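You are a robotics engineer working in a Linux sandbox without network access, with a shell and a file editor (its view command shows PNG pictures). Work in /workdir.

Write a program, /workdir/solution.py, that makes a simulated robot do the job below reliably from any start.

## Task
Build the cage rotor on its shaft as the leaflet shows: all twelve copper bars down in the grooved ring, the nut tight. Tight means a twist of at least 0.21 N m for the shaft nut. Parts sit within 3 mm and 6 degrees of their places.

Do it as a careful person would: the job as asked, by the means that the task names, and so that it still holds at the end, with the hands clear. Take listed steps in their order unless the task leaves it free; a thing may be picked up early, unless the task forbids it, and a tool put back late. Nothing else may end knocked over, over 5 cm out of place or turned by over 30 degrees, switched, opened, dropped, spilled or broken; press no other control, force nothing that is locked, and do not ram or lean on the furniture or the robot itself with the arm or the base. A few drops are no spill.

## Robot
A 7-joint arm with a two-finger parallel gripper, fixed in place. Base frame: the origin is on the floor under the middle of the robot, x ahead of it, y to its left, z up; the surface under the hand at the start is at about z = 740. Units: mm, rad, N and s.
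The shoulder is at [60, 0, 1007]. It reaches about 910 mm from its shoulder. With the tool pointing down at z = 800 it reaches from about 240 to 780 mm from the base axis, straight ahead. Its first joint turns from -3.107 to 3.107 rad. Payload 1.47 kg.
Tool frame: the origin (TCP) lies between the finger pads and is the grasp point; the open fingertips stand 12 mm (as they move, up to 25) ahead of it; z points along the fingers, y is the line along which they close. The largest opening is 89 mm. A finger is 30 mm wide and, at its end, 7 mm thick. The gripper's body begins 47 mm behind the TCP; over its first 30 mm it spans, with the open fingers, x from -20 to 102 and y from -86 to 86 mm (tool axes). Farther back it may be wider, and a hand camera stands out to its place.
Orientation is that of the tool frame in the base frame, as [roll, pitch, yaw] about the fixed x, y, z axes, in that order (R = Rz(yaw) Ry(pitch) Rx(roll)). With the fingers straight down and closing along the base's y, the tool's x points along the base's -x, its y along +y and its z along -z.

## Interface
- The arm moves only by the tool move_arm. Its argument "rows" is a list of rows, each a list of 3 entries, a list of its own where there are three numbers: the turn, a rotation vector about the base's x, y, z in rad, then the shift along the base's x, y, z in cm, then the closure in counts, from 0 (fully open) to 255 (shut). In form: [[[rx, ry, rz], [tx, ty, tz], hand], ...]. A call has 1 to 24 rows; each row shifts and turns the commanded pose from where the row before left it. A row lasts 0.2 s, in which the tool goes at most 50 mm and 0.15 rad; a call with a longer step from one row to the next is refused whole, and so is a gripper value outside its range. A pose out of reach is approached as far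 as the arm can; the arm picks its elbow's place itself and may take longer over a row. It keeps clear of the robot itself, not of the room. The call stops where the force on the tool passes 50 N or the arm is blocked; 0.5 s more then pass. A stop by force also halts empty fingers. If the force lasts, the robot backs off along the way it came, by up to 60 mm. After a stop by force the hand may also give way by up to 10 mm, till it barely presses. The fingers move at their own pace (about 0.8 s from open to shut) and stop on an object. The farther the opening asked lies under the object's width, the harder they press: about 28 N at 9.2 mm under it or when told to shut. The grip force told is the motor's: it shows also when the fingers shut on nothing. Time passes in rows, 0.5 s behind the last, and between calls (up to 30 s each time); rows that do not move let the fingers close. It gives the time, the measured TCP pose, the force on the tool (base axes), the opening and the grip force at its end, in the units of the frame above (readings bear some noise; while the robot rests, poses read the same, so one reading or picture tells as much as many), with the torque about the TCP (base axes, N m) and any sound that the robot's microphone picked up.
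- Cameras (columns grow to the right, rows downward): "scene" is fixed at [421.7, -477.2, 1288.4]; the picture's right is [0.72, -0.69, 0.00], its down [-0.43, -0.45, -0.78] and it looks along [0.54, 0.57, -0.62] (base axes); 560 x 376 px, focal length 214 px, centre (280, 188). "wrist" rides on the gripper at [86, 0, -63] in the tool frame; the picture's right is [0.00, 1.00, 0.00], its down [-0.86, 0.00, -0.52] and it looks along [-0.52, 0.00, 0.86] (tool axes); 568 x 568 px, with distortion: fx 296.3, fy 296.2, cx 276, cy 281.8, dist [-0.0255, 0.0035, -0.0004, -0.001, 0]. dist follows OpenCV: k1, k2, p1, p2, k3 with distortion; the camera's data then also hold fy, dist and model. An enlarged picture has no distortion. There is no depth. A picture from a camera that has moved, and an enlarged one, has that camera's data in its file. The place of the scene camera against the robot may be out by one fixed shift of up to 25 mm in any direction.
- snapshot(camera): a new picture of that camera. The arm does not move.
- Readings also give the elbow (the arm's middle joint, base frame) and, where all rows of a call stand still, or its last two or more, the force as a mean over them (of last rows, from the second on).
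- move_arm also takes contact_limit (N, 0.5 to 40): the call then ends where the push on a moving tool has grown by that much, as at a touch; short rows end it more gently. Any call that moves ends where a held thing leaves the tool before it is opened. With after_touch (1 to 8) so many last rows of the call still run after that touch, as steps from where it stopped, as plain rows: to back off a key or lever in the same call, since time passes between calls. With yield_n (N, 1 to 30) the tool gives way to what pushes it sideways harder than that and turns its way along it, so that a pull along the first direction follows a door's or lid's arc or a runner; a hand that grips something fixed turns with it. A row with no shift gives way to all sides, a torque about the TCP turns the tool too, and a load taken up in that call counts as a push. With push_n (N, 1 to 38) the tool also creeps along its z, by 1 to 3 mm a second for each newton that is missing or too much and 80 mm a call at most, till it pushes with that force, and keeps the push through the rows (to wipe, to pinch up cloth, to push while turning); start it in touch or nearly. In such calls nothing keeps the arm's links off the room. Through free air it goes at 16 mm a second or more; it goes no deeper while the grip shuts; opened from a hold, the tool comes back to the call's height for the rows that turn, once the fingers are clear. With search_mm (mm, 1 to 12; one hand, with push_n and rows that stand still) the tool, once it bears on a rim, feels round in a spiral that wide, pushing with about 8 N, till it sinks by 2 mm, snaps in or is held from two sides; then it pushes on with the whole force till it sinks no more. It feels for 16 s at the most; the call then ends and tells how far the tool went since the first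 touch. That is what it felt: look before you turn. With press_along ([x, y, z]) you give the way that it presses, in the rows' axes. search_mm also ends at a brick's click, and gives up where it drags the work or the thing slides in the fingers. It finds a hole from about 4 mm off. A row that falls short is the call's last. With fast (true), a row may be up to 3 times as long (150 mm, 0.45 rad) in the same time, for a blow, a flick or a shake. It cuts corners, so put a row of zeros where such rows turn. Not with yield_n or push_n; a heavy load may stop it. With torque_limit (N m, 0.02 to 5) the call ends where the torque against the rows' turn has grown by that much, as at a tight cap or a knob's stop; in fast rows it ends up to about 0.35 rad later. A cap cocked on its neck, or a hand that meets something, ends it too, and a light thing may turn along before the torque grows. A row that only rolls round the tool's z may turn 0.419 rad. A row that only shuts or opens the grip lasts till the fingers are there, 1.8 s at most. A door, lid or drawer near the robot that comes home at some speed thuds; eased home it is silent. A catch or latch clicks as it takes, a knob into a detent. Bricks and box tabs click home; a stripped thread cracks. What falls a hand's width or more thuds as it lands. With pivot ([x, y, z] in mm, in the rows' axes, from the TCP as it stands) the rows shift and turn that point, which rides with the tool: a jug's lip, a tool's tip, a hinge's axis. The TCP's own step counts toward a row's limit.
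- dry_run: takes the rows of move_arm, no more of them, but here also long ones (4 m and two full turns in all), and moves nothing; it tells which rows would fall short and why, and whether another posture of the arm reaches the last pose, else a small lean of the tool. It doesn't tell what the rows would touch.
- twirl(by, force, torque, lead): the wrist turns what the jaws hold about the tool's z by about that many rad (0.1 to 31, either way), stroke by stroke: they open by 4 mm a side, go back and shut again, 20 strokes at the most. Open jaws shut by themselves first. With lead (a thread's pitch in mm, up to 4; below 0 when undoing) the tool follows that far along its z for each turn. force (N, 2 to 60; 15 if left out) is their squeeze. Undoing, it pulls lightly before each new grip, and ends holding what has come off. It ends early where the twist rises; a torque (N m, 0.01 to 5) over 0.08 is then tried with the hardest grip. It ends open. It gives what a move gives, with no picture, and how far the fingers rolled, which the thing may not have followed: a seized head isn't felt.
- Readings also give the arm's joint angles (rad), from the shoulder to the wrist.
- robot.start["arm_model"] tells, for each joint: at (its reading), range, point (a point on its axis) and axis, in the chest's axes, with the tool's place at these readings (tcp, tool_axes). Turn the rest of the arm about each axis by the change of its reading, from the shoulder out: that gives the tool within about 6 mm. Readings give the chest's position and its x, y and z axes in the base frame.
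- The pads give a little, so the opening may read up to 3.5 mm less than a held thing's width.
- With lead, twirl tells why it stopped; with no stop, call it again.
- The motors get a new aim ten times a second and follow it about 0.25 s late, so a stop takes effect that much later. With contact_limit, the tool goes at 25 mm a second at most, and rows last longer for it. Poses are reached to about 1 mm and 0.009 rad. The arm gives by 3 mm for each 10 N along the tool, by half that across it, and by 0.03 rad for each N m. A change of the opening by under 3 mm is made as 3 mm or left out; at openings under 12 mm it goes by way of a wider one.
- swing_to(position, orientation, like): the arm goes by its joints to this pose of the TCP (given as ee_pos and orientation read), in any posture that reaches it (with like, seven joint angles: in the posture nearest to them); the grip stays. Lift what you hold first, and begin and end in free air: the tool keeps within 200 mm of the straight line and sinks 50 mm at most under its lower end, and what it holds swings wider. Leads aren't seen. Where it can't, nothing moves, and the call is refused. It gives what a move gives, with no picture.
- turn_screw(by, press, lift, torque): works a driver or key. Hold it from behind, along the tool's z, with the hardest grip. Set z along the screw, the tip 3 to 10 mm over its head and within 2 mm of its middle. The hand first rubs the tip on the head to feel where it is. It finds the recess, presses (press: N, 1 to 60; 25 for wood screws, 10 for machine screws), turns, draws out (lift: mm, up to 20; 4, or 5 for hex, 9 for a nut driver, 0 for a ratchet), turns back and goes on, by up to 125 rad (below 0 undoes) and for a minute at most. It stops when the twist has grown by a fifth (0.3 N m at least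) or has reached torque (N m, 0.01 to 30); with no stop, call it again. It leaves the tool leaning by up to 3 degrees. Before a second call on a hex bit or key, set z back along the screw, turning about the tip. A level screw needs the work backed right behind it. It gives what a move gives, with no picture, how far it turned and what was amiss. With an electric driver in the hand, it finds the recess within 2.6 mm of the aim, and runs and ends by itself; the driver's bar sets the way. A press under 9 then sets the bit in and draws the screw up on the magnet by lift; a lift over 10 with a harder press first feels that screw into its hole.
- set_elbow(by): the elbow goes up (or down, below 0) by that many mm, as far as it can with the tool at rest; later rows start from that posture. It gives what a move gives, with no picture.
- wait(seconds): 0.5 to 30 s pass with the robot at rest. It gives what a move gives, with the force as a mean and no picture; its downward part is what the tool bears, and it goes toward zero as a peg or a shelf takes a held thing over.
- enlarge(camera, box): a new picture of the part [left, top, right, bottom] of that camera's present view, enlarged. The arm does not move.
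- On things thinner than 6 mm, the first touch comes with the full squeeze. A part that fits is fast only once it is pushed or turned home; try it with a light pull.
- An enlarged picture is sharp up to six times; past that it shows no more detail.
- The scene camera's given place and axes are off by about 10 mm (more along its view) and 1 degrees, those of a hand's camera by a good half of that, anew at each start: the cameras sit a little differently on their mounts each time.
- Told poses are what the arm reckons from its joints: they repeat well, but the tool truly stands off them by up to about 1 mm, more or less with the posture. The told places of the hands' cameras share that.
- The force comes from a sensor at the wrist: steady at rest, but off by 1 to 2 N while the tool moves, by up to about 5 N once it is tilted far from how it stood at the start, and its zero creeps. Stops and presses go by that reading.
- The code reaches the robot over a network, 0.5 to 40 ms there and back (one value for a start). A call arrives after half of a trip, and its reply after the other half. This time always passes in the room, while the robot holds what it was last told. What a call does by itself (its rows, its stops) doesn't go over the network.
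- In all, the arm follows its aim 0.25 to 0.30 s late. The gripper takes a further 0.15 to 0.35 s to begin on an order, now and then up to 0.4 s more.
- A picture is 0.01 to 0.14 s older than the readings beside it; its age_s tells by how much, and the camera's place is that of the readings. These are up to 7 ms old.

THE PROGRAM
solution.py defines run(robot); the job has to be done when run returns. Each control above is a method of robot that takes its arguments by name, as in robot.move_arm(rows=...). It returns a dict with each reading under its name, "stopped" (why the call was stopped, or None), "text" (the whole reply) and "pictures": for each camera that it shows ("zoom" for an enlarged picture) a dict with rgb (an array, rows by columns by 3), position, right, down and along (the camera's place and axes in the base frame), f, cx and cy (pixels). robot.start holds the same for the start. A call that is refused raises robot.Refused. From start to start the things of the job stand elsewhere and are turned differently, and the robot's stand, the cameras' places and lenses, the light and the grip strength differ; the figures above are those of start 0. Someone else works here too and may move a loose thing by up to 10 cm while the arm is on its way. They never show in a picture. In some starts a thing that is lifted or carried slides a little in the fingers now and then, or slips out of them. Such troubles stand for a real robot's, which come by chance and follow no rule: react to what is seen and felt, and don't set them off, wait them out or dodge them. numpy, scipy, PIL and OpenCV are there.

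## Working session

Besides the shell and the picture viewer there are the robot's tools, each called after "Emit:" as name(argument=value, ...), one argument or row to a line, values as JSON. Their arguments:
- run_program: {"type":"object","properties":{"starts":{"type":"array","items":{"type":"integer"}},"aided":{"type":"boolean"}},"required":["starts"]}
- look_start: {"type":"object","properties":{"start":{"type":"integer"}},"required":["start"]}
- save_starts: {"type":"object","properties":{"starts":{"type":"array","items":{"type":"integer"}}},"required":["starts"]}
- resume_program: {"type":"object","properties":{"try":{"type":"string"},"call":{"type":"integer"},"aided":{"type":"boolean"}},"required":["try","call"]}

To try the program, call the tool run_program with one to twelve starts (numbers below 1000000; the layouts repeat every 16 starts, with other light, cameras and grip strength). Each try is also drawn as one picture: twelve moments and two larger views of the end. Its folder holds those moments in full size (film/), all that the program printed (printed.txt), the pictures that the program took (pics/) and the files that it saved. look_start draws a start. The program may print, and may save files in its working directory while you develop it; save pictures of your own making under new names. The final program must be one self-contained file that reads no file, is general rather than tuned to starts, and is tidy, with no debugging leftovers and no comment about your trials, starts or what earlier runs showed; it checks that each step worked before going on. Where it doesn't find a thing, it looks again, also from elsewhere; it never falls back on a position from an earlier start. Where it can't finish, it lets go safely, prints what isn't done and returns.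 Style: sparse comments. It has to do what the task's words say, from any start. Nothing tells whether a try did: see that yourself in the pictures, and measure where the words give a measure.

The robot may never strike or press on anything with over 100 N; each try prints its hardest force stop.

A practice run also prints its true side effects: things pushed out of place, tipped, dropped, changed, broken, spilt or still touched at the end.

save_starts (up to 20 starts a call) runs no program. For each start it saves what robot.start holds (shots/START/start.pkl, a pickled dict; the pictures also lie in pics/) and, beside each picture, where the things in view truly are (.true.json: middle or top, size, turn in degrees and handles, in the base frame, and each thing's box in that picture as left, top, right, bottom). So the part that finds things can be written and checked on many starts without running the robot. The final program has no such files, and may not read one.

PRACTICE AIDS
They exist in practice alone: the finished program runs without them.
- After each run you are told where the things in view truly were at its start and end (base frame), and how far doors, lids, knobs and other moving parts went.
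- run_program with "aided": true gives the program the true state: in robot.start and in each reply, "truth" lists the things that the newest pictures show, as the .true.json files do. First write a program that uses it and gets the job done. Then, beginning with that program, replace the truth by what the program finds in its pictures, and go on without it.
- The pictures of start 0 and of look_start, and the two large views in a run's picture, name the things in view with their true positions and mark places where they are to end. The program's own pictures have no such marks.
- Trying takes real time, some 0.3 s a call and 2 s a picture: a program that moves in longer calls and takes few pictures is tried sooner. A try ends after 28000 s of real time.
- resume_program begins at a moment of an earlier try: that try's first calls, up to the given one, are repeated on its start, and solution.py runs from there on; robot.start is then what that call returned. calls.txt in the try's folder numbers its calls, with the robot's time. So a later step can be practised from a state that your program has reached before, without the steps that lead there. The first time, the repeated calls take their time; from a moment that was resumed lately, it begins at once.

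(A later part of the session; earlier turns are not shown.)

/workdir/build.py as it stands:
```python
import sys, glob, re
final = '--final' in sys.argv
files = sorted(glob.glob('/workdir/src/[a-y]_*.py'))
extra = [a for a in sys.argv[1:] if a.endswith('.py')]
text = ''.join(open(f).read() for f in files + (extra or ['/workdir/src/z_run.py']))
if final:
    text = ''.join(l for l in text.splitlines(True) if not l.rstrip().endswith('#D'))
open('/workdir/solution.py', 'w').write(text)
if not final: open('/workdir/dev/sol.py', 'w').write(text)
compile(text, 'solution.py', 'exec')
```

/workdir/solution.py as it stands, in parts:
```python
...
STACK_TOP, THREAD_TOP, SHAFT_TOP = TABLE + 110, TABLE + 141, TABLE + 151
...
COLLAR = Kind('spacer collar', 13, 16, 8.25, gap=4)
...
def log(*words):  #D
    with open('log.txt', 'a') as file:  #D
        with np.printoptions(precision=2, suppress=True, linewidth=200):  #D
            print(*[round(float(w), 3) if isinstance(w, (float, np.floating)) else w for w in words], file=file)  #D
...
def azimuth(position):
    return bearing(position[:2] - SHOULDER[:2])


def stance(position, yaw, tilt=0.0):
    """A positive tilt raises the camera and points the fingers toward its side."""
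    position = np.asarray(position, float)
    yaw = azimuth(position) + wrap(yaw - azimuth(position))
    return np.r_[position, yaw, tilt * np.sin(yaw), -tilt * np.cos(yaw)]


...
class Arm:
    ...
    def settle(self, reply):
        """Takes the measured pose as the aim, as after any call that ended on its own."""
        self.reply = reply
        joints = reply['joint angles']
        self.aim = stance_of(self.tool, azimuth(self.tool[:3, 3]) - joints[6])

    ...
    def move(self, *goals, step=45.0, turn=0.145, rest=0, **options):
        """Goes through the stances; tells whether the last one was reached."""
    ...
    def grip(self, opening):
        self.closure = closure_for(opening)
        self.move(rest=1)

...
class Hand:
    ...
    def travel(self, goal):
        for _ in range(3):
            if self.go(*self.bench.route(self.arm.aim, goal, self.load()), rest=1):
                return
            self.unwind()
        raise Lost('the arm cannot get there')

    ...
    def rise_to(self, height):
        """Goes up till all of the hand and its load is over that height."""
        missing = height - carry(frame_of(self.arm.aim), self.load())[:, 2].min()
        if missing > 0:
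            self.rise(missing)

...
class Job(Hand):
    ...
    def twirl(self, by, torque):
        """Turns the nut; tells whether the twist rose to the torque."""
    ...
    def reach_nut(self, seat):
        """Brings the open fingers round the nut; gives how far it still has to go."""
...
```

Emit:
run_program(
  starts=[28,29,30,31,33,35,38,43],
)

```text
start 28: the program ran to its end; ended at 769 s after 410 calls; force stops 0; side effects: none; picture: runs/017_start28/film.png
truly, at the start (base frame, mm): grooved end ring middle [427.0, -212.0, 745.0], turned 159.0 degrees; lamination pack middle [673.0, -229.0, 747.0], turned -101.0 degrees; lamination pack middle [435.0, 52.0, 747.0], turned 148.0 degrees; lamination pack middle [523.0, -11.0, 747.0], turned 4.0 degrees; lamination pack middle [634.0, 206.0, 747.0], turned 91.0 degrees; copper bar middle [541.0, -321.0, 783.0], turned -104.0 degrees; copper bar middle [533.0, -352.0, 783.0], turned -104.0 degrees; copper bar middle [526.0, -383.0, 783.0], turned -104.0 degrees; copper bar middle [518.0, -414.0, 783.0], turned -104.0 degrees; copper bar middle [511.0, -445.0, 783.0], turned -104.0 degrees; copper bar middle [584.0, -331.0, 783.0], turned -104.0 degrees; copper bar middle [576.0, -363.0, 783.0], turned -104.0 degrees; copper bar middle [568.0, -394.0, 783.0], turned -104.0 degrees; copper bar middle [561.0, -425.0, 783.0], turned -104.0 degrees; copper bar middle [553.0, -456.0, 783.0], turned -104.0 degrees; copper bar middle [546.0, -487.0, 783.0], turned -104.0 degrees
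truly, at the end (base frame, mm): grooved end ring middle [574.0, -180.0, 789.0], turned 169.0 degrees; lamination pack middle [575.0, -180.0, 843.0], turned -90.0 degrees; lamination pack middle [575.0, -180.0, 801.0], turned -91.0 degrees; lamination pack middle [575.0, -180.0, 815.0], turned -90.0 degrees; lamination pack middle [575.0, -180.0, 829.0], turned -90.0 degrees; copper bar middle [553.0, -180.0, 825.0], turned -101.0 degrees; copper bar middle [556.0, -191.0, 825.0], turned -76.0 degrees; copper bar middle [564.0, -199.0, 825.0], turned -108.0 degrees; copper bar middle [575.0, -203.0, 825.0], turned -101.0 degrees; copper bar middle [597.0, -180.0, 825.0], turned -101.0 degrees; copper bar middle [586.0, -161.0, 825.0], turned -108.0 degrees; copper bar middle [586.0, -200.0, 825.0], turned -66.0 degrees; copper bar middle [594.0, -192.0, 825.0], turned -108.0 degrees; copper bar middle [594.0, -169.0, 825.0], turned -106.0 degrees; copper bar middle [575.0, -157.0, 825.0], turned -103.0 degrees; drilled end ring middle [575.0, -180.0, 855.0], turned 60.0 degrees
The rotor is built and the nut is tight.

start 29: the program ran to its end; ended at 792 s after 443 calls; force stops 0; side effects: none; picture: runs/017_start29/film.png
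truly, at the start (base frame, mm): grooved end ring middle [407.0, 194.0, 745.0], turned 150.0 degrees; lamination pack middle [701.0, 43.0, 747.0], turned 179.0 degrees; lamination pack middle [587.0, 207.0, 747.0], turned 49.0 degrees; lamination pack middle [577.0, 39.0, 747.0], turned -15.0 degrees; lamination pack middle [407.0, 105.0, 747.0], turned -80.0 degrees; copper bar middle [543.0, -227.0, 783.0], turned -82.0 degrees; copper bar middle [547.0, -259.0, 783.0], turned -82.0 degrees; copper bar middle [552.0, -290.0, 783.0], turned -82.0 degrees; copper bar middle [557.0, -322.0, 783.0], turned -82.0 degrees; copper bar middle [561.0, -354.0, 783.0], turned -82.0 degrees; copper bar middle [566.0, -385.0, 783.0], turned -82.0 degrees; copper bar middle [586.0, -221.0, 783.0], turned -82.0 degrees; copper bar middle [591.0, -252.0, 783.0], turned -82.0 degrees; copper bar middle [595.0, -284.0, 783.0], turned -82.0 degrees; copper bar middle [600.0, -316.0, 783.0], turned -82.0 degrees; copper bar middle [605.0, -347.0, 783.0], turned -82.0 degrees
truly, at the end (base frame, mm): grooved end ring middle [525.0, -80.0, 789.0], turned 113.0 degrees; lamination pack middle [525.0, -80.0, 843.0], turned -90.0 degrees; lamination pack middle [525.0, -80.0, 829.0], turned -90.0 degrees; lamination pack middle [525.0, -80.0, 815.0], turned -90.0 degrees; lamination pack middle [525.0, -80.0, 801.0], turned -90.0 degrees; copper bar middle [503.0, -80.0, 825.0], turned -77.0 degrees; copper bar middle [506.0, -91.0, 825.0], turned -98.0 degrees; copper bar middle [525.0, -102.0, 825.0], turned -79.0 degrees; copper bar middle [545.0, -92.0, 825.0], turned -110.0 degrees; copper bar middle [544.0, -69.0, 825.0], turned -69.0 degrees; copper bar middle [525.0, -57.0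, 825.0], turned -79.0 degrees; copper bar middle [514.0, -100.0, 825.0], turned -108.0 degrees; copper bar middle [536.0, -99.0, 825.0], turned -65.0 degrees; copper bar middle [548.0, -80.0, 825.0], turned -79.0 degrees; copper bar middle [536.0, -60.0, 825.0], turned -86.0 degrees; copper bar middle [505.0, -69.0, 825.0], turned -63.0 degrees
The rotor is built and the nut is tight.

start 30: the program ran to its end; ended at 873 s after 487 calls; force stops 0; side effects: none; picture: runs/017_start30/film.png
truly, at the start (base frame, mm): grooved end ring middle [331.0, -185.0, 745.0], turned -133.0 degrees; lamination pack middle [430.0, -144.0, 747.0], turned -32.0 degrees; lamination pack middle [773.0, 141.0, 747.0], turned 154.0 degrees; lamination pack middle [446.0, 48.0, 747.0], turned 165.0 degrees; lamination pack middle [619.0, -172.0, 747.0], turned 68.0 degrees; copper bar middle [488.0, -285.0, 783.0], turned -88.0 degrees; copper bar middle [489.0, -317.0, 783.0], turned -88.0 degrees; copper bar middle [490.0, -349.0, 783.0], turned -88.0 degrees; copper bar middle [492.0, -381.0, 783.0], turned -88.0 degrees; copper bar middle [493.0, -413.0, 783.0], turned -88.0 degrees; copper bar middle [494.0, -445.0, 783.0], turned -88.0 degrees; copper bar middle [532.0, -284.0, 783.0], turned -88.0 degrees; copper bar middle [533.0, -316.0, 783.0], turned -88.0 degrees; copper bar middle [534.0, -348.0, 783.0], turned -88.0 degrees; copper bar middle [536.0, -380.0, 783.0], turned -88.0 degrees; copper bar middle [537.0, -412.0, 783.0], turned -88.0 degrees
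truly, at the end (base frame, mm): grooved end ring middle [525.0, -180.0, 789.0], turned -74.0 degrees; lamination pack middle [525.0, -180.0, 815.0], turned -92.0 degrees; lamination pack middle [525.0, -180.0, 843.0], turned -91.0 degrees; lamination pack middle [525.0, -180.0, 801.0], turned -91.0 degrees; lamination pack middle [525.0, -180.0, 829.0], turned -91.0 degrees; copper bar middle [502.0, -180.0, 825.0], turned -115.0 degrees; copper bar middle [524.0, -202.0, 825.0], turned -79.0 degrees; copper bar middle [544.0, -192.0, 825.0], turned -114.0 degrees; copper bar middle [545.0, -169.0, 825.0], turned -95.0 degrees; copper bar middle [525.0, -158.0, 825.0], turned -79.0 degrees; copper bar middle [513.0, -200.0, 825.0], turned -115.0 degrees; copper bar middle [536.0, -200.0, 825.0], turned -65.0 degrees; copper bar middle [548.0, -181.0, 825.0], turned -77.0 degrees; copper bar middle [537.0, -161.0, 825.0], turned -87.0 degrees; copper bar middle [514.0, -160.0, 825.0], turned -94.0 degrees; copper bar middle [506.0, -169.0, 825.0], turned -89.0 degrees
the lamination pack has left the hand; looking again
the lamination pack has left the hand; looking again
the shaft nut has left the hand; looking again
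The rotor is built and the nut is tight.

start 31: the program ran to its end; ended at 827 s after 452 calls; force stops 0; side effects: none; picture: runs/017_start31/film.png
truly, at the start (base frame, mm): grooved end ring middle [581.0, -73.0, 745.0], turned -134.0 degrees; lamination pack middle [441.0, 137.0, 747.0], turned -122.0 degrees; lamination pack middle [630.0, 146.0, 747.0], turned 112.0 degrees; lamination pack middle [676.0, -68.0, 747.0], turned 16.0 degrees; lamination pack middle [824.0, -17.0, 747.0], turned -150.0 degrees; copper bar middle [463.0, -298.0, 783.0], turned -56.0 degrees; copper bar middle [480.0, -325.0, 783.0], turned -56.0 degrees; copper bar middle [498.0, -352.0, 783.0], turned -56.0 degrees; copper bar middle [516.0, -378.0, 783.0], turned -56.0 degrees; copper bar middle [499.0, -274.0, 783.0], turned -56.0 degrees; copper bar middle [517.0, -301.0, 783.0], turned -56.0 degrees; copper bar middle [535.0, -327.0, 783.0], turned -56.0 degrees; copper bar middle [552.0, -354.0, 783.0], turned -56.0 degrees; copper bar middle [570.0, -381.0, 783.0], turned -56.0 degrees; copper bar middle [588.0, -407.0, 783.0], turned -56.0 degrees; drilled end ring middle [799.0, -249.0, 745.0], turned 7.0 degrees
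truly, at the end (base frame, mm): grooved end ring middle [625.0, -231.0, 789.0], turned -148.0 degrees; lamination pack middle [625.0, -230.0, 801.0], turned -90.0 degrees; lamination pack middle [625.0, -230.0, 815.0], turned -90.0 degrees; lamination pack middle [625.0, -230.0, 829.0], turned -90.0 degrees; lamination pack middle [625.0, -230.0, 843.0], turned -90.0 degrees; copper bar middle [614.0, -250.0, 825.0], turned -51.0 degrees; copper bar middle [636.0, -250.0, 825.0], turned -48.0 degrees; copper bar middle [647.0, -230.0, 825.0], turned -84.0 degrees; copper bar middle [636.0, -211.0, 825.0], turned -67.0 degrees; copper bar middle [614.0, -211.0, 825.0], turned -48.0 degrees; copper bar middle [625.0, -253.0, 825.0], turned -81.0 degrees; copper bar middle [644.0, -241.0, 825.0], turned -50.0 degrees; copper bar middle [644.0, -219.0, 825.0], turned -56.0 degrees; copper bar middle [625.0, -208.0, 825.0], turned -57.0 degrees; copper bar middle [606.0, -219.0, 825.0], turned -40.0 degrees; drilled end ring middle [625.0, -230.0, 855.0], turned -1.0 degrees
The rotor is built and the nut is tight.

start 33: the program ran to its end; ended at 833 s after 446 calls; force stops 0; side effects: none; picture: runs/017_start33/film.png
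truly, at the start (base frame, mm): grooved end ring middle [720.0, -151.0, 745.0], turned -46.0 degrees; lamination pack middle [637.0, 152.0, 747.0], turned -76.0 degrees; lamination pack middle [639.0, -32.0, 747.0], turned 33.0 degrees; lamination pack middle [503.0, -26.0, 747.0], turned -84.0 degrees; lamination pack middle [729.0, 243.0, 747.0], turned 98.0 degrees; copper bar middle [597.0, -255.0, 783.0], turned -122.0 degrees; copper bar middle [580.0, -282.0, 783.0], turned -122.0 degrees; copper bar middle [563.0, -309.0, 783.0], turned -122.0 degrees; copper bar middle [546.0, -336.0, 783.0], turned -122.0 degrees; copper bar middle [528.0, -363.0, 783.0], turned -122.0 degrees; copper bar middle [511.0, -390.0, 783.0], turned -122.0 degrees; copper bar middle [634.0, -278.0, 783.0], turned -122.0 degrees; copper bar middle [617.0, -305.0, 783.0], turned -122.0 degrees; copper bar middle [600.0, -332.0, 783.0], turned -122.0 degrees; copper bar middle [583.0, -360.0, 783.0], turned -122.0 degrees; copper bar middle [566.0, -387.0, 783.0], turned -122.0 degrees
truly, at the end (base frame, mm): grooved end ring middle [625.0, -131.0, 789.0], turned -42.0 degrees; lamination pack middle [625.0, -130.0, 829.0], turned -90.0 degrees; lamination pack middle [625.0, -130.0, 815.0], turned -90.0 degrees; lamination pack middle [625.0, -130.0, 801.0], turned -90.0 degrees; lamination pack middle [625.0, -130.0, 843.0], turned -90.0 degrees; copper bar middle [636.0, -150.0, 825.0], turned -113.0 degrees; copper bar middle [614.0, -150.0, 825.0], turned -136.0 degrees; copper bar middle [605.0, -142.0, 825.0], turned -137.0 degrees; copper bar middle [625.0, -153.0, 825.0], turned -90.0 degrees; copper bar middle [644.0, -142.0, 825.0], turned -135.0 degrees; copper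 bar middle [636.0, -111.0, 825.0], turned -110.0 degrees; copper bar middle [648.0, -130.0, 825.0], turned -101.0 degrees; copper bar middle [644.0, -119.0, 825.0], turned -114.0 degrees; copper bar middle [625.0, -108.0, 825.0], turned -123.0 degrees; drilled end ring middle [625.0, -131.0, 855.0], turned 150.0 degrees; spacer collar middle [625.0, -130.0, 858.0], turned -149.0 degrees
the grooved ring is not where it was; looking again
something is in the way of a bar; looking again
The rotor is built and the nut is tight.

start 35: the program ran to its end; ended at 850 s after 438 calls; force stops 0; side effects: none; picture: runs/017_start35/film.png
truly, at the start (base frame, mm): grooved end ring middle [598.0, 57.0, 745.0], turned 73.0 degrees; lamination pack middle [450.0, -25.0, 747.0], turned 101.0 degrees; lamination pack middle [821.0, 171.0, 747.0], turned 82.0 degrees; lamination pack middle [720.0, -47.0, 747.0], turned 45.0 degrees; lamination pack middle [692.0, 331.0, 747.0], turned -38.0 degrees; copper bar middle [573.0, -204.0, 783.0], turned -98.0 degrees; copper bar middle [569.0, -236.0, 783.0], turned -98.0 degrees; copper bar middle [565.0, -268.0, 783.0], turned -98.0 degrees; copper bar middle [560.0, -299.0, 783.0], turned -98.0 degrees; copper bar middle [556.0, -331.0, 783.0], turned -98.0 degrees; copper bar middle [552.0, -363.0, 783.0], turned -98.0 degrees; copper bar middle [617.0, -210.0, 783.0], turned -98.0 degrees; copper bar middle [612.0, -242.0, 783.0], turned -98.0 degrees; copper bar middle [608.0, -273.0, 783.0], turned -98.0 degrees; copper bar middle [604.0, -305.0, 783.0], turned -98.0 degrees; copper bar middle [600.0, -337.0, 783.0], turned -98.0 degrees
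truly, at the end (base frame, mm): grooved end ring middle [575.0, -80.0, 789.0], turned 58.0 degrees; lamination pack middle [575.0, -80.0, 801.0], turned -92.0 degrees; lamination pack middle [575.0, -80.0, 843.0], turned -92.0 degrees; lamination pack middle [575.0, -80.0, 815.0], turned -92.0 degrees; lamination pack middle [575.0, -80.0, 829.0], turned -92.0 degrees; copper bar middle [563.0, -99.0, 825.0], turned -111.0 degrees; copper bar middle [575.0, -102.0, 825.0], turned -108.0 degrees; copper bar middle [594.0, -92.0, 825.0], turned -110.0 degrees; copper bar middle [595.0, -69.0, 825.0], turned -95.0 degrees; copper bar middle [585.0, -100.0, 825.0], turned -69.0 degrees; copper bar middle [598.0, -81.0, 825.0], turned -106.0 degrees; copper bar middle [587.0, -61.0, 825.0], turned -108.0 degrees; copper bar middle [576.0, -58.0, 825.0], turned -102.0 degrees; copper bar middle [564.0, -60.0, 825.0], turned -95.0 degrees; copper bar middle [556.0, -68.0, 825.0], turned -68.0 degrees; drilled end ring middle [575.0, -80.0, 855.0], turned -92.0 degrees
The rotor is built and the nut is tight.

start 38: the program ran to its end; ended at 877 s after 424 calls; force stops 0; side effects: none; picture: runs/017_start38/film.png
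truly, at the start (base frame, mm): grooved end ring middle [563.0, 268.0, 745.0], turned -24.0 degrees; lamination pack middle [358.0, 240.0, 747.0], turned 143.0 degrees; lamination pack middle [393.0, 350.0, 747.0], turned -165.0 degrees; lamination pack middle [699.0, -7.0, 747.0], turned 120.0 degrees; lamination pack middle [518.0, 64.0, 747.0], turned -102.0 degrees; copper bar middle [550.0, -154.0, 783.0], turned -63.0 degrees; copper bar middle [565.0, -183.0, 783.0], turned -63.0 degrees; copper bar middle [579.0, -211.0, 783.0], turned -63.0 degrees; copper bar middle [593.0, -240.0, 783.0], turned -63.0 degrees; copper bar middle [590.0, -134.0, 783.0], turned -63.0 degrees; copper bar middle [604.0, -163.0, 783.0], turned -63.0 degrees; copper bar middle [618.0, -192.0, 783.0], turned -63.0 degrees; copper bar middle [633.0, -220.0, 783.0], turned -63.0 degrees; copper bar middle [647.0, -249.0, 783.0], turned -63.0 degrees; copper bar middle [661.0, -277.0, 783.0], turned -63.0 degrees; drilled end ring middle [712.0, 88.0, 745.0], turned 167.0 degrees
truly, at the end (base frame, mm): grooved end ring middle [575.0, -31.0, 789.0], turned -55.0 degrees; lamination pack middle [575.0, -30.0, 801.0], turned -91.0 degrees; lamination pack middle [575.0, -30.0, 829.0], turned -91.0 degrees; lamination pack middle [575.0, -30.0, 843.0], turned -91.0 degrees; lamination pack middle [575.0, -30.0, 815.0], turned -91.0 degrees; copper bar middle [575.0, -52.0, 825.0], turned -80.0 degrees; copper bar middle [595.0, -42.0, 825.0], turned -41.0 degrees; copper bar middle [595.0, -19.0, 825.0], turned -70.0 degrees; copper bar middle [575.0, -8.0, 825.0], turned -57.0 degrees; copper bar middle [564.0, -50.0, 825.0], turned -42.0 degrees; copper bar middle [586.0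, -50.0, 825.0], turned -72.0 degrees; copper bar middle [597.0, -30.0, 825.0], turned -74.0 degrees; copper bar middle [586.0, -11.0, 825.0], turned -63.0 degrees; copper bar middle [564.0, -11.0, 825.0], turned -70.0 degrees; copper bar middle [555.0, -19.0, 825.0], turned -40.0 degrees; drilled end ring middle [575.0, -30.0, 855.0], turned 149.0 degrees
The rotor is built and the nut is tight.

start 43: the program ran to its end; ended at 785 s after 438 calls; force stops 0; side effects: none; picture: runs/017_start43/film.png
truly, at the start (base frame, mm): grooved end ring middle [357.0, -131.0, 745.0], turned -83.0 degrees; lamination pack middle [425.0, 39.0, 747.0], turned -145.0 degrees; lamination pack middle [535.0, 192.0, 747.0], turned -135.0 degrees; lamination pack middle [575.0, -55.0, 747.0], turned -14.0 degrees; lamination pack middle [350.0, 133.0, 747.0], turned -178.0 degrees; copper bar middle [518.0, -366.0, 783.0], turned -55.0 degrees; copper bar middle [536.0, -392.0, 783.0], turned -55.0 degrees; copper bar middle [555.0, -418.0, 783.0], turned -55.0 degrees; copper bar middle [573.0, -445.0, 783.0], turned -55.0 degrees; copper bar middle [592.0, -471.0, 783.0], turned -55.0 degrees; copper bar middle [611.0, -497.0, 783.0], turned -55.0 degrees; copper bar middle [554.0, -341.0, 783.0], turned -55.0 degrees; copper bar middle [572.0, -367.0, 783.0], turned -55.0 degrees; copper bar middle [591.0, -393.0, 783.0], turned -55.0 degrees; copper bar middle [609.0, -419.0, 783.0], turned -55.0 degrees; copper bar middle [628.0, -445.0, 783.0], turned -55.0 degrees
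truly, at the end (base frame, mm): grooved end ring middle [525.0, -181.0, 789.0], turned -32.0 degrees; lamination pack middle [525.0, -180.0, 815.0], turned -90.0 degrees; lamination pack middle [525.0, -180.0, 829.0], turned -90.0 degrees; lamination pack middle [525.0, -180.0, 843.0], turned -90.0 degrees; lamination pack middle [525.0, -180.0, 801.0], turned -90.0 degrees; copper bar middle [503.0, -180.0, 825.0], turned -56.0 degrees; copper bar middle [514.0, -200.0, 825.0], turned -39.0 degrees; copper bar middle [536.0, -200.0, 825.0], turned -47.0 degrees; copper bar middle [548.0, -180.0, 825.0], turned -79.0 degrees; copper bar middle [536.0, -161.0, 825.0], turned -66.0 degrees; copper bar middle [506.0, -191.0, 825.0], turned -49.0 degrees; copper bar middle [525.0, -203.0, 825.0], turned -82.0 degrees; copper bar middle [544.0, -192.0, 825.0], turned -42.0 degrees; copper bar middle [545.0, -169.0, 825.0], turned -50.0 degrees; copper bar middle [506.0, -169.0, 825.0], turned 72.0 degrees; drilled end ring middle [526.0, -180.0, 855.0], turned -61.0 degrees
The rotor is built and the nut is tight.
```

```bash
cd /workdir; cp -r src dev/src_1430; python3 dev/stat.py 017 | cut -c1-200; for s in 28 29 30 31 33 35 38 43; do echo == $s; awk '/=== STEP 21/{f=1} f' runs/017_start$s/log.txt | grep -E "on shaft|twirl" | sed -E 's/on shaft shaft nut ([0-9.]+) .* ([-0-9.]+) *\].*/gap \2/; s/ +#[0-9]+ twirl ([-0-9.]+) .*\] ([-0-9.]+) (None|the twist).*: ([0-9]+)(.*)/tw \1>\2 \3 \4\5/' | tr '\n' '|'; echo; done; grep -h -o "heard.*" runs/017*/log.txt | sort | uniq -c
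```

```text
bar in hole 98 median 0.958 0.451@29:319 0.888@38:247 0.889@38:408 0.894@29:444 0.894@43:285 0.894@43:308
bar in hole -height 98 median -0.672 -46.347@29:322 -3.545@29:319 -1.421@30:543 -1.399@29:273 -1.344@31:251 -1.344@38:454
bar in hole height 98 median 0.679 -0.42@31:412 -0.088@35:304 -0.062@31:320 -0.02@30:359 -0.015@29:540 -0.001@30:382
flat drilled ring 18 median 1.0 0.991@29:551 0.991@30:600 0.995@43:550 1.0@28:486 1.0@28:491 1.0@29:546
flat grooved ring 18 median 0.94 0.018@33:51 0.831@29:42 0.87@43:48 0.917@29:47 0.919@28:51 0.922@31:46
flat lamination pack 74 median 0.944 0.925@30:87 0.927@35:87 0.938@38:119 0.94@29:115 0.94@43:174 0.941@28:188
flat shaft nut 22 median 0.969 0.885@38:535 0.906@29:617 0.927@31:608 0.927@38:554 0.938@31:603 0.948@30:652
flat spacer collar 28 median 1.0 0.891@28:512 0.922@28:517 0.922@33:571 0.922@43:576 0.938@28:531 0.938@29:591
in hand copper bar 195 median 0.986 0.536@43:504 0.664@43:528 0.7@35:500 0.803@35:477 0.804@43:481 0.947@38:466
in hand drilled ring 17 median 0.95 0.928@43:555 0.931@31:545 0.934@38:497 0.936@38:493 0.938@43:559 0.948@28:500
in hand grooved ring 32 median 0.958 0.847@38:68 0.861@30:64 0.892@43:65 0.903@38:64 0.912@31:69 0.917@38:60
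in hand lamination pack 113 median 0.926 0.804@43:122 0.814@31:94 0.826@35:225 0.852@43:154 0.853@31:127 0.854@31:217
in hand shaft nut 18 median 0.865 0.789@29:631 0.809@38:564 0.84@38:568 0.846@29:627 0.848@31:632 0.85@31:636
in hand spacer collar 22 median 0.845 0.797@38:523 0.808@29:605 0.816@28:541 0.824@35:576 0.832@43:600 0.837@38:519
keyway margin 74 median 5.08 3.25@28:189 3.38@33:189 3.6@33:149 3.75@29:84 4.11@43:181 4.14@33:117
leaflet 8 median 1.0 1.0@28:35 1.0@29:35 1.0@30:35 1.0@31:35 1.0@33:35 1.0@35:35
on shaft drilled ring 8 median 0.916 0.832@43:565 0.91@29:566 0.91@30:615 0.911@38:503 0.916@33:565 0.921@31:551
on shaft grooved ring 8 median 0.961 0.927@31:76 0.931@43:72 0.945@29:71 0.95@28:75 0.961@38:75 0.97@30:75
on shaft lamination pack 42 median 0.973 0.308@30:159 0.31@30:200 0.379@30:208 0.382@30:163 0.39@30:167 0.432@30:204
on shaft shaft nut 42 median 0.951 0.868@29:637 0.879@31:646 0.886@29:641 0.91@30:698 0.913@43:658 0.918@28:577
on shaft spacer collar 8 median 0.85 0.8@35:582 0.825@30:641 0.845@28:551 0.85@33:610 0.85@38:529 0.871@31:597
rack bar 97 median 0.955 0.655@33:386 0.656@33:428 0.814@33:405 0.837@28:254 0.885@33:287 0.885@43:519
survey drill 12 median 1.0 1.0@28:36 1.0@29:36 1.0@30:180 1.0@30:221 1.0@30:36 1.0@31:36
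survey groov 9 median 1.0 1.0@28:36 1.0@29:36 1.0@30:36 1.0@31:36 1.0@33:36 1.0@33:66
survey lamin 40 median 0.96 0.93@38:36 0.94@28:36 0.94@29:36 0.94@30:36 0.94@31:36 0.94@35:36
survey shaft 13 median 1.0 1.0@28:36 1.0@29:36 1.0@30:180 1.0@30:221 1.0@30:36 1.0@30:669
survey space 12 median 0.98 0.9@43:36 0.94@33:36 0.95@30:36 0.95@33:66 0.96@35:36 0.97@30:180
017_start28 TOUCH 0 UNWIND 2 SLIDE 0 setdown 1 hunt 0 LOST [] t 769
017_start29 TOUCH 10 UNWIND 0 SLIDE 2 setdown 1 hunt 0 LOST [] t 792
017_start30 TOUCH 1 UNWIND 2 SLIDE 1 setdown 1 hunt 0 LOST ['the lamination pack has left the hand', 'the lamination pack has left the hand', 'the shaft nut has left the hand'] t 873
017_start31 TOUCH 0 UNWIND 2 SLIDE 0 setdown 4 hunt 0 LOST [] t 827
017_start33 TOUCH 2 UNWIND 2 SLIDE 3 setdown 1 hunt 0 LOST ['the grooved ring is not where it was', 'something is in the way of a bar'] t 833
017_start35 TOUCH 2 UNWIND 2 SLIDE 1 setdown 2 hunt 0 LOST [] t 850
017_start38 TOUCH 0 UNWIND 1 SLIDE 0 setdown 1 hunt 0 LOST [] t 877
017_start43 TOUCH 11 UNWIND 0 SLIDE 0 setdown 1 hunt 0 LOST [] t 784
== 28
gap 9.01|tw 24>19.024 None 7 []|gap 5.06|tw 24>19.024 None 7 []|gap 0.71|tw 8.956>0.297 the twist 2|gap 0.58|tw 3>3.002 None 2 []|tw 4>3.56 the twist 5|
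== 29
gap 8.53|tw 24>18.326 None 7 []|gap 4.78|tw 24>18.326 None 7 []|gap 0.48|tw 7.997>1.449 the twist 3|gap 0.04|tw 3>3.002 None 3 []|tw 4>0.017 the twist 2|
== 30
gap 9.23|tw 24>19.024 None 7 []|gap 5.36|tw 24>19.024 None 7 []|gap 0.42|tw 7.77>0.175 the twist 2|gap 0.54|tw 3>3.002 None 3 []|tw 4>0.209 the twist 2|
== 31
gap 9.16|tw 24>18.675 None 7 []|gap 5.65|tw 24>18.85 None 7 []|gap 0.93|tw 9.905>0.716 the twist 2|gap 0.57|tw 3>3.002 None 3 []|tw 4>0.227 the twist 2|
== 33
gap 8.79|tw 24>19.024 None 7 []|gap 4.38|tw 24>18.727 the twist 8|gap 0.37|tw 3>0.646 the twist 2|tw 4>3.002 the twist 4|
== 35
gap 9.29|tw 24>18.5 None 7 []|gap 5.01|tw 24>18.5 None 7 []|gap 0.87|tw 9.624>0.89 the twist 2|gap 0.84|tw 3>3.002 None 4 []|tw 4>3.997 None 3 []|gap 1.05|tw 3>3.002 None 3 []|tw 4>2.793 the twist 4|
== 38
gap 9.06|tw 24>18.5 None 7 []|gap 5.02|tw 24>18.5 None 7 []|gap 0.71|tw 8.968>8.971 None 8 []|gap 0.67|tw 8.792>8.796 None 5 []|gap 0.46|tw 7.939>0.419 the twist 2|gap 0.35|tw 3>3.002 None 3 []|tw 4>2.985 the twist 5|
== 43
gap 8.61|tw 24>18.5 None 7 []|gap 4.94|tw 24>18.5 None 7 []|gap 0.72|tw 9.023>4.451 the twist 4|gap 0.1|tw 3>3.002 None 4 []|tw 4>0.017 the twist 2|
```

View /workdir/runs/017_start30/film.png

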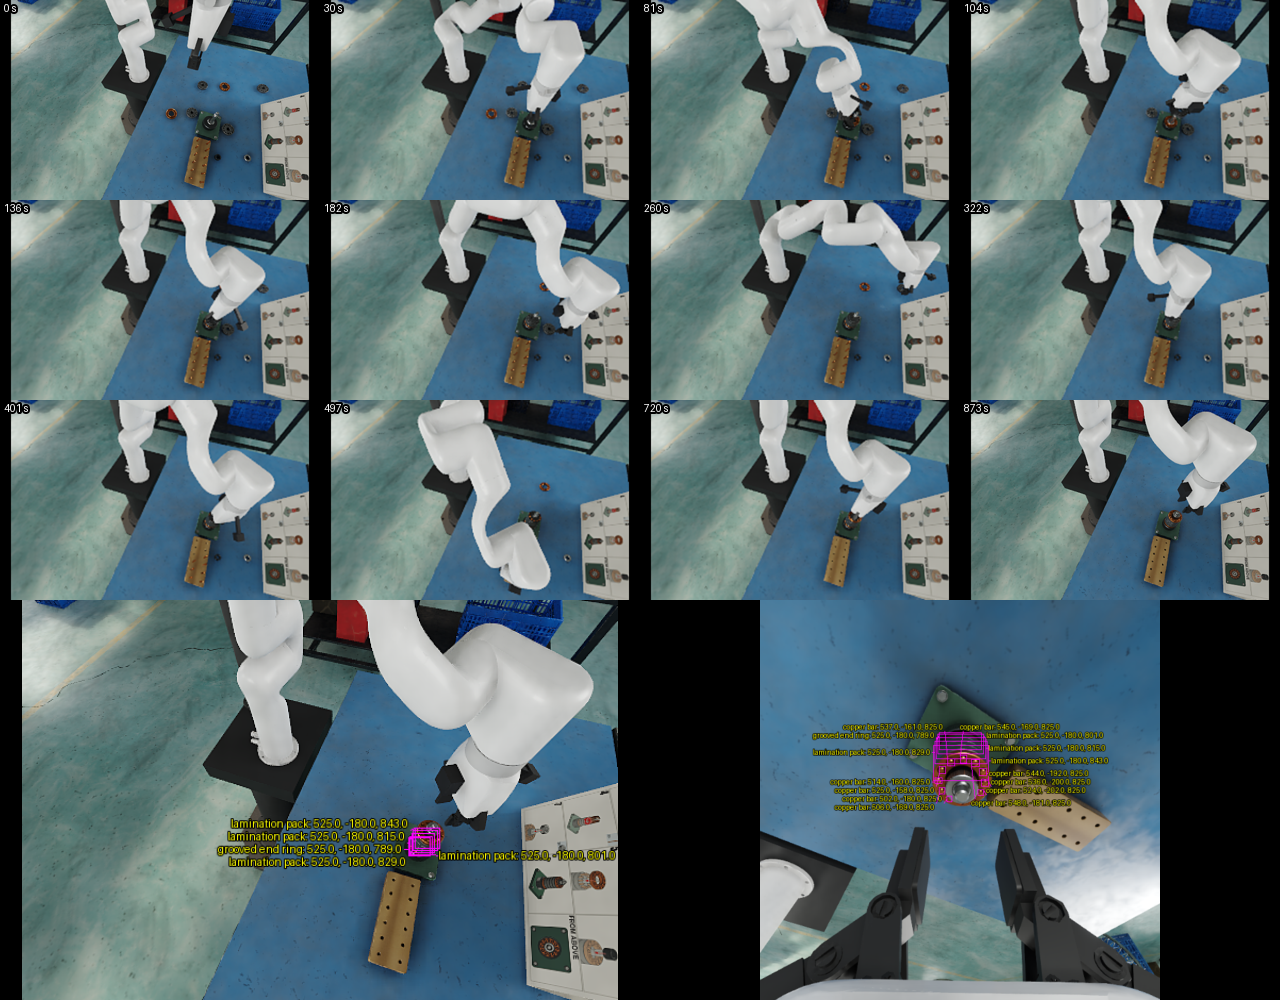

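```bash
cd /workdir; for r in 013_start1 013_start6 014_start1 015_start1; do echo == $r; grep -hE "^(MOM|M0)" runs/$r/log.txt | sed -E 's/MOM (-?1) ([0-9]+) \[[^,]*, [^,]*, ([^]]*)\].*/\3/' | tr '\n' ' '; echo; done; ls runs/014_start1 runs/015_start1; grep -v "pic drift" runs/015_start1/log.txt | sed -E "s/ err \[[^]]*\] J \[[^]]*\]//" | cut -c1-170 | head -50; ls dev
```

```text
== 013_start1
M0 [0.07, -0.04, -0.01] 0.17 0.13 0.13 0.13 0.06 0.04 0.11 0.1 0.11 0.12 0.11 0.15 0.13 0.18 -0.23 -0.21 -0.23 -0.26 -0.22 -0.25 -0.2 -0.24 -0.26 -0.22 -0.14 -0.16 -0.16 -0.13 -0.08 -0.16 -0.17 -0.15 -0.16 -0.13 -0.12 -0.09 -0.09 -0.1 -0.08 -0.09 -0.11 -0.11 -0.1 -0.08 
== 013_start6
M0 [0.05, -0.08, -0.03] 0.08 0.12 0.12 0.05 0.08 0.07 0.0 0.1 0.09 0.11 0.12 0.14 0.14 0.18 -0.2 -0.26 -0.29 -0.18 -0.2 -0.31 -0.24 -0.18 -0.3 -0.25 -0.36 -0.37 -0.21 -0.33 -0.27 -0.24 -0.28 -0.31 -0.31 -0.25 -0.17 -0.29 -0.27 -0.18 -0.24 -0.22 -0.28 -0.25 -0.22 -0.17 
== 014_start1

== 015_start1

runs/014_start1:
calls.txt
film
film.png
log.txt
pics
printed.txt
solution.py

runs/015_start1:
calls.txt
film
film.png
log.txt
pics
printed.txt
solution.py
  #688 t1145 mv [ 626.69 -149.71  978.14    1.67   -0.85   -0.09] F [-0.5 -0.7  1.1] op 38.9 0.1
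  #690 t1147 mv [ 626.22 -145.1   993.5     1.67   -0.99   -0.1 ] F [-0.3 -0.6  0.4] op 38.9 0.1
TRUTH start 691 -1.0 []
  #692 t1151 mv [ 624.48 -130.32  936.     -0.23    0.      0.  ] F [-0.2 -0.7  0.6] op 38.9 0.2
  #694 t1153 mv [ 624.48 -130.32  961.     -0.23    0.      0.  ] F [-0.2 -0.8  0.7] op 38.9 0.0
on shaft shaft nut 0.974 [ 1.07 -0.89 10.75] 0.325
  #696 t1156 mv [ 624.48 -130.32  901.96   -0.23    0.      0.  ] F [-0.1 -0.8  1. ] op 38.9 0.0
  #698 t1157 mv [ 624.48 -130.32  901.96   -0.23    0.      0.  ] F [-0.2 -0.6  0.6] op 38.9 0.0
  #699 twirl 24 1221.8 [ 625.   -130.5   898.     -3.55    0.01   -0.01] 19.024 None : 7
  #701 t1223 mv [ 625.   -130.5   933.06   -3.55    0.01   -0.01] F [-0.2 -0.7  0.7] op 42.8 0.0
TRUTH twirl 701 scene [-74.0]
  #702 t1228 mv [ 624.48 -130.32  936.     -0.23    0.      0.  ] F [ 0.1 -0.8  0.6] op 39.6 0.1
  #703 t1229 mv [ 624.48 -130.32  936.     -0.23    0.      0.  ] F [ 0.2 -0.9  0.9] op 39.6 0.1
on shaft shaft nut 0.95 [ 1.04 -1.21  6.57] 0.0
  #705 t1232 mv [ 624.48 -130.32  897.79   -0.23    0.      0.  ] F [ 0.1 -0.7  0.6] op 39.6 0.0
  #707 t1233 mv [ 624.48 -130.32  897.79   -0.23    0.      0.  ] F [-0.3 -1.   0.6] op 39.6 0.0
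  #708 twirl 24 1305.8 [ 624.8  -130.5   894.2    -2.74    0.01    0.01] 18.378 the twist at the wrist rose to the torque asked for : 8
stopped: the twist at the wrist rose to the torque asked for
  #710 t1307 mv [ 624.8  -130.5   932.82   -2.74    0.01    0.01] F [-0.3 -0.7  0.8] op 43.6 0.1
TRUTH twirl 710 scene [-76.0]
  #711 t1311 mv [ 624.48 -130.32  936.     -0.23    0.      0.  ] F [-0.1 -0.5  0.5] op 39.6 0.1
on shaft shaft nut 0.972 [ 0.94 -1.    2.19] 0.0
  #713 t1314 mv [ 624.48 -130.32  893.41   -0.23    0.      0.  ] F [-0.3 -0.5  0.8] op 39.6 0.1
  #715 t1315 mv [ 624.48 -130.32  893.41   -0.23    0.      0.  ] F [ 0.  -0.4  1. ] op 39.6 0.0
  #716 twirl 15.184 1329.2 [ 625.   -130.1   893.6    -0.85   -0.     -0.  ] 0.524 the twist at the wrist rose to the torque asked for : 2
stopped: the twist at the wrist rose to the torque asked for
  #718 t1330 mv [ 625.   -130.1   932.47   -0.85   -0.     -0.  ] F [-0.1 -0.7  0.4] op 43.9 0.1
TRUTH twirl 718 scene [-78.0]
  #719 t1332 mv [ 624.48 -130.32  922.21   -0.23    0.      0.  ] F [-0.1 -0.1  0.8] op 38.9 0.1
  #720 t1334 mv [ 624.48 -130.32  892.21   -0.23    0.      0.  ] F [-0.3 -0.6  0.8] op 38.9 0.0
  #722 t1335 mv [ 624.48 -130.32  892.21   -0.23    0.      0.  ] F [ 0.  -0.4  0.9] op 38.9 0.1
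  #723 t1337 mv [ 624.48 -130.32  892.21   -0.23    0.      0.  ] F [-0.9 -3.2  1.1] op 29.2 28.0
  #724 t1342 mv [ 624.48 -130.32  892.21   -0.47    0.      0.  ] F [-0.9 -3.5  0.8] op 28.8 27.9
SLOW -0.24 {} None -13.063 [0.13, -0.01, -0.12] [0.03, -0.04, 0.28] [0.15, 0.04, 0.13]
  #728 t1346 mv [ 624.48 -130.32  892.21   -0.47    0.      0.  ] F [-0.2 -0.5  0.6] op 40.9 0.0
  #730 t1347 mv [ 624.48 -130.32  932.77   -0.47    0.      0.  ] F [-0.3 -0.3  0.6] op 40.9 0.0
TRUTH slow 730 scene [-79.0]
  #731 t1348 mv [ 624.48 -130.32  922.21   -0.23    0.      0.  ] F [-0.3 -0.4  0.6] op 40.9 0.1
  #732 t1350 mv [ 624.48 -130.32  892.21   -0.23    0.      0.  ] F [-0.4 -0.5  0.8] op 40.9 0.0
  #734 t1352 mv [ 624.48 -130.32  892.21   -0.23    0.      0.  ] F [-0.2 -0.6  1. ] op 40.9 0.0
  #735 t1353 mv [ 624.48 -130.32  892.21   -0.23    0.      0.  ] F [ 0.1 -2.6  0.9] op 29.2 27.8
  #736 t1358 mv [ 624.48 -130.32  892.21   -0.47    0.      0.  ] F [-0.9 -3.8  1. ] op 28.8 28.1
SLOW -0.24 {} None -13.178 [-0.01, -0.02, 0.05] [-0.04, 0.0, 0.22] [0.13, 0.05, 0.06]
  #740 t1363 mv [ 624.48 -130.32  892.21   -0.47    0.      0.  ] F [ 0.  -0.2  0.7] op 40.9 0.1
  #742 t1364 mv [ 624.48 -130.32  932.77   -0.47    0.      0.  ] F [-0.1 -0.4  0.6] op 40.9 0.0
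TRUTH slow 742 scene [-80.0]
  #743 t1365 mv [ 624.48 -130.32  922.21   -0.23    0.      0.  ] F [-0.1 -0.4  0.6] op 40.9 0.0
  #744 t1367 mv [ 624.48 -130.32  892.21   -0.23    0.      0.  ] F [-0.3 -0.5  0.9] op 40.9 0.0
  #746 t1368 mv [ 624.48 -130.32  892.21   -0.23    0.      0.  ] F [-0.2 -0.4  0.8] op 40.9 0.1
  #747 t1369 mv [ 624.48 -130.32  892.21   -0.23    0.      0.  ] F [-0.1 -0.3  0.9] op 29.2 28.4
_r.py
b.py
b2.py
base0.py
ed.py
f_job_v2.txt
g1.py
g2.py
g3.py
g4.py
geo0.py
he0.npy
k.py
m.py
n1.py
o1.py
off.py
r.py
resume.py
s.py
sol.py
src_0930
src_1100
src_1245
src_1330
src_1430
stat.py
t1.py
t2.py
t3.py
t4.py
t5.py
t6.py
t7.py
t8.py
t9.py
u1.py
u2.py
u3.py
u4.py
u5.py
v1.py
v2.py
v3.py
v4.py
v5.py
```

```bash
cd /workdir; grep -E "TRUTH|SLOW|twirl [-0-9]|UNDO|MOM" runs/015_start1/log.txt | cut -c1-170; sed -n '/^def body/,/^def run/p' runs/015_start1/solution.py; sed -n '/^def [a-z_]*truth/,/^def body/p' runs/015_start1/solution.py | head -40
```

```text
TRUTH start 691 -1.0 []
  #699 twirl 24 1221.8 [ 625.   -130.5   898.     -3.55    0.01   -0.01] 19.024 None : 7
TRUTH twirl 701 scene [-74.0]
  #708 twirl 24 1305.8 [ 624.8  -130.5   894.2    -2.74    0.01    0.01] 18.378 the twist at the wrist rose to the torque asked for : 8
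TRUTH twirl 710 scene [-76.0]
  #716 twirl 15.184 1329.2 [ 625.   -130.1   893.6    -0.85   -0.     -0.  ] 0.524 the twist at the wrist rose to the torque asked for : 2
TRUTH twirl 718 scene [-78.0]
SLOW -0.24 {} None -13.063 [0.13, -0.01, -0.12] [0.03, -0.04, 0.28] [0.15, 0.04, 0.13]
TRUTH slow 730 scene [-79.0]
SLOW -0.24 {} None -13.178 [-0.01, -0.02, 0.05] [-0.04, 0.0, 0.22] [0.13, 0.05, 0.06]
TRUTH slow 742 scene [-80.0]
SLOW -0.24 {} None -13.235 [-0.01, -0.01, 0.09] [0.03, -0.01, 0.22] [0.17, 0.17, 0.0]
TRUTH slow 754 scene [-80.0]
SLOW -0.24 {} None -13.063 [0.21, -0.06, 0.04] [0.13, -0.02, 0.14] [0.17, 0.16, 0.05]
TRUTH slow 766 scene [-81.0]
SLOW -0.9 {} None -51.222 [0.09, -0.04, -0.05] [0.11, 0.01, 0.15] [0.05, -0.07, -0.03]
TRUTH slow 778 scene [-82.0]
  #784 twirl 3 1427.3 [ 624.7  -130.4   892.8    -3.22    0.01   -0.  ] 3.002 None : 2
TRUTH twirl 786 scene [-83.0]
SLOW -0.9 {'torque_limit': 0.24} stopped in row 3: the torque grew by the amount asked; the commanded pose is now the measured one -1.089 [0.09, 0.0, 0.11] [0.09, 0.03, -
TRUTH slow 798 scene [-83.0]
SLOW 0.24 {} None 13.407 [-0.06, 0.03, 0.09] [0.04, 0.07, -0.25] [-0.12, -0.08, -0.1]
TRUTH slow 810 scene [-81.0]
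SLOW 0.24 {} None 13.121 [0.15, -0.09, 0.06] [0.03, 0.04, -0.1] [-0.11, -0.04, -0.09]
TRUTH slow 822 scene [-80.0]
SLOW 0.24 {} None 13.522 [-0.03, 0.0, 0.08] [-0.06, 0.03, -0.06] [-0.03, -0.1, -0.03]
TRUTH slow 834 scene [-79.0]
SLOW 0.24 {} None 13.579 [0.14, 0.01, 0.0] [0.04, 0.05, -0.16] [0.03, 0.03, -0.1]
TRUTH slow 846 scene [-78.0]
SLOW 0.24 {} None 13.006 [0.12, -0.03, 0.0] [0.12, 0.01, -0.07] [0.07, -0.04, -0.08]
TRUTH slow 858 scene [-77.0]
SLOW 0.24 {} None 13.694 [0.12, -0.02, -0.01] [0.06, 0.04, -0.11] [-0.01, 0.02, 0.07]
TRUTH slow 870 scene [-75.0]
def body(job):
    seat = STACK_TOP + COLLAR.height
    shaft = job.bench.shaft
    plain = job.twirl
    def twirl(*a):
        r = plain(*a); nut_truth(job, 'twirl'); return r
    job.twirl = twirl
    nut_truth(job, 'start')
    job.tighten()
    def slow(by, turn=0.0101, **k):
        grasp = stance(shaft + (seat + 1.5 + finger_tip(2 * NUT.radius)) * Z, azimuth(shaft))
        job.arm.closure = closure_for(39)
        job.travel(shifted(grasp, 30 * Z)); job.feel(grasp); job.arm.picture(); job.feel(grasp)
        job.arm.grip(0)
        m0 = job.arm.reply['moment']
        y0 = job.arm.reply['orientation'][2]
        job.arm.move(job.arm.aim + [0, 0, 0, by, 0, 0], turn=turn, **k)
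        m1 = job.arm.reply['moment']; stopped = job.arm.reply['stopped']
        y1 = wrap(job.arm.reply['orientation'][2] - y0)
        w = [job.robot.wait(seconds=0.5)['moment'][2] for _ in range(3)]; job.arm.calls += 3
        log('SLOW', by, k, stopped, np.degrees(y1), m0, m1, w)
        job.arm.grip(40)
        nut_truth(job, 'slow')
    for i in range(4): slow(-0.24)
    slow(-0.9, 0.04)
    job.reach_nut(seat); job.twirl(3, 0.6)
    slow(-0.9, 0.04, torque_limit=0.24)
    for i in range(6): slow(0.24)
    job.rise_to(SHAFT_TOP + 18)


def run(robot):
def nut_truth(job, word):
    shaft = job.bench.shaft
    found = listed(job, job.robot.snapshot(camera='scene'))
    how = 'scene'
    job.rise_to(SHAFT_TOP + 18)
    for tilt in (-0.85, -1.0):
        if not found:
            how = tilt
            yaw = azimuth(shaft) + 1.9
            q = gripping(shaft + 955 * Z + 85 * heading(yaw), job.arm.camera[:3, 3], yaw, tilt)
            job.travel(q)
            found = listed(job, job.robot.snapshot(camera='wrist'))
    log('TRUTH', word, job.arm.calls, how, found)

def body(job):
```

```bash
cd /workdir; sed -n '/^def listed/,/^def nut_truth/p' runs/015_start1/solution.py; grep "STEP 21" runs/017_start33/log.txt; grep -n "" runs/017_start33/calls.txt | sed -n '1,3p;415,430p'; grep "^  #42[0-9] " runs/017_start33/log.txt | cut -c1-60
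cat > dev/n2.py <<'E'
def angle(job):
    r = job.robot.snapshot(camera='scene'); job.arm.calls += 1
    return [(t.get('turn', t.get('turned', t)), ) for t in r.get('truth', []) if 'nut' in str(t.get('name'))]

def body(job):
    arm, robot = job.arm, job.robot
    seat = STACK_TOP + COLLAR.height
    shaft = job.bench.shaft
    job.travel(stance(shaft + (SHAFT_TOP + 45) * Z, azimuth(shaft)))
    m = np.array([robot.wait(seconds=0.5)['moment'] for _ in range(30)])
    log('AIR', m.mean(0), m.std(0), m[:, 2])
    m = np.array([robot.wait(seconds=5)['moment'] for _ in range(10)])
    log('AIR5', m.mean(0), m.std(0), m[:, 2])
    for turn in (0.05, 0.14):
        for limit in (0.02, 0.04, 0.06, 0.1, 0.15):
            out = []
            for sign in (-1, 1):
                y = arm.aim[3]
                arm.move(np.r_[arm.aim[:3], azimuth(shaft) + sign * 0.55, 0, 0], turn=turn, torque_limit=limit)
                out.append((round(arm.aim[3] - y, 2), bool(arm.reply['stopped'])))
            log('AIRROLL', turn, limit, out)
    job.reach_nut(seat)
    log('ANGLE', angle(job))
    for torque in (0.01, 0.02, 0.04, 0.06, 0.08, 0.12, 0.16):
        job.twirl(3, torque)
        log('ANGLE', torque, angle(job))
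    log('TEXT', robot.twirl(by=0.5, force=20, torque=0.1, lead=1.5)['text'])
    arm.settle(robot.wait(seconds=0.5))
    job.rise_to(SHAFT_TOP + 18)
    for torque in (0.08, 0.08, 0.08, 0.12, 0.16, 0.2, 0.24, 0.28, 0.32, 0.36, 0.5, 0.5):
        gap = job.reach_nut(seat)
        job.twirl(4 + gap * 4.2, torque)
        log('ANGLE', torque, gap, angle(job))
        job.rise_to(SHAFT_TOP + 18)
    for turn in (0.02, 0.05, 0.14):
        for limit in (0.15, 0.2, 0.25, 0.3, 0.35, 0.4):
            job.reach_nut(seat)
            out = []
            for i in range(3):
                arm.grip(0)
                y = arm.aim[3]
                arm.move(arm.aim + [0, 0, 0, -0.45, 0, 0], turn=turn, torque_limit=limit)
                out.append((round(arm.aim[3] - y, 2), bool(arm.reply['stopped']), arm.reply['moment'][2]))
                arm.grip(39)
            log('ROLL', turn, limit, out, angle(job))
            job.rise_to(SHAFT_TOP + 18)
E
```

```text
def listed(job, r):
    job.arm.calls += 1
    t = r.get('truth')
    things = t if isinstance(t, list) else (t or {}).get('things', t)
    return [x['yaw'] for x in things if 'nut' in x['name']]

def nut_truth(job, word):
=== STEP 21 after call 419
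1:1 3.5 s swing_to
2:2 5.7 s move_arm
3:3 5.8 s enlarge
415:415 615.5 s enlarge
416:416 617.6 s move_arm
417:417 618.8 s move_arm
418:418 619.8 s move_arm
419:419 619.9 s enlarge
420:420 621.0 s move_arm
421:421 621.0 s enlarge
422:422 623.5 s move_arm
423:423 623.5 s enlarge
424:424 624.5 s move_arm
425:425 688.9 s twirl
426:426 690.3 s move_arm
427:427 691.2 s move_arm
428:428 696.6 s move_arm
429:429 696.7 s enlarge
430:430 699.4 s move_arm
  #420 t621 mv [ 623.84 -131.3   936.     -0.23    0.      0
  #421 pic drift [ 0.47  0.84 -0.51  0.01 -0.07  0.63]
  #422 t624 mv [ 623.84 -131.3   899.98   -0.23    0.      0
  #423 pic drift [ 0.02 -0.65 -0.   -0.03  0.37 -0.07]
  #424 t624 mv [ 623.84 -131.3   899.98   -0.23    0.      0
  #425 twirl 24 688.9 [ 624.3  -130.2   896.4    -3.54   -0.
  #426 t690 mv [ 624.3  -130.2   896.4    -3.54   -0.02    0
  #427 t691 mv [ 624.3  -130.2   933.43   -3.54   -0.02    0
  #428 t697 mv [ 623.84 -131.3   936.     -0.23    0.      0
  #429 pic drift [-0.53  0.47 -0.36 -0.11 -0.5   0.67]
```

```bash
cd /workdir; python3 - <<'E'
t=open('dev/n2.py').read()
a=t.index('def angle'); b=t.index('def body')
t='''def angle(job):
    t = job.robot.snapshot(camera='scene').get('truth')
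    things = t if isinstance(t, list) else (t or {}).get('things', t)
    return [x['yaw'] for x in things if 'nut' in x['name']]

'''+t[b:]
open('dev/n2.py','w').write(t)
E
python3 dev/resume.py 017_start33 419 dev/n2.py
```

```text
(no output)
```

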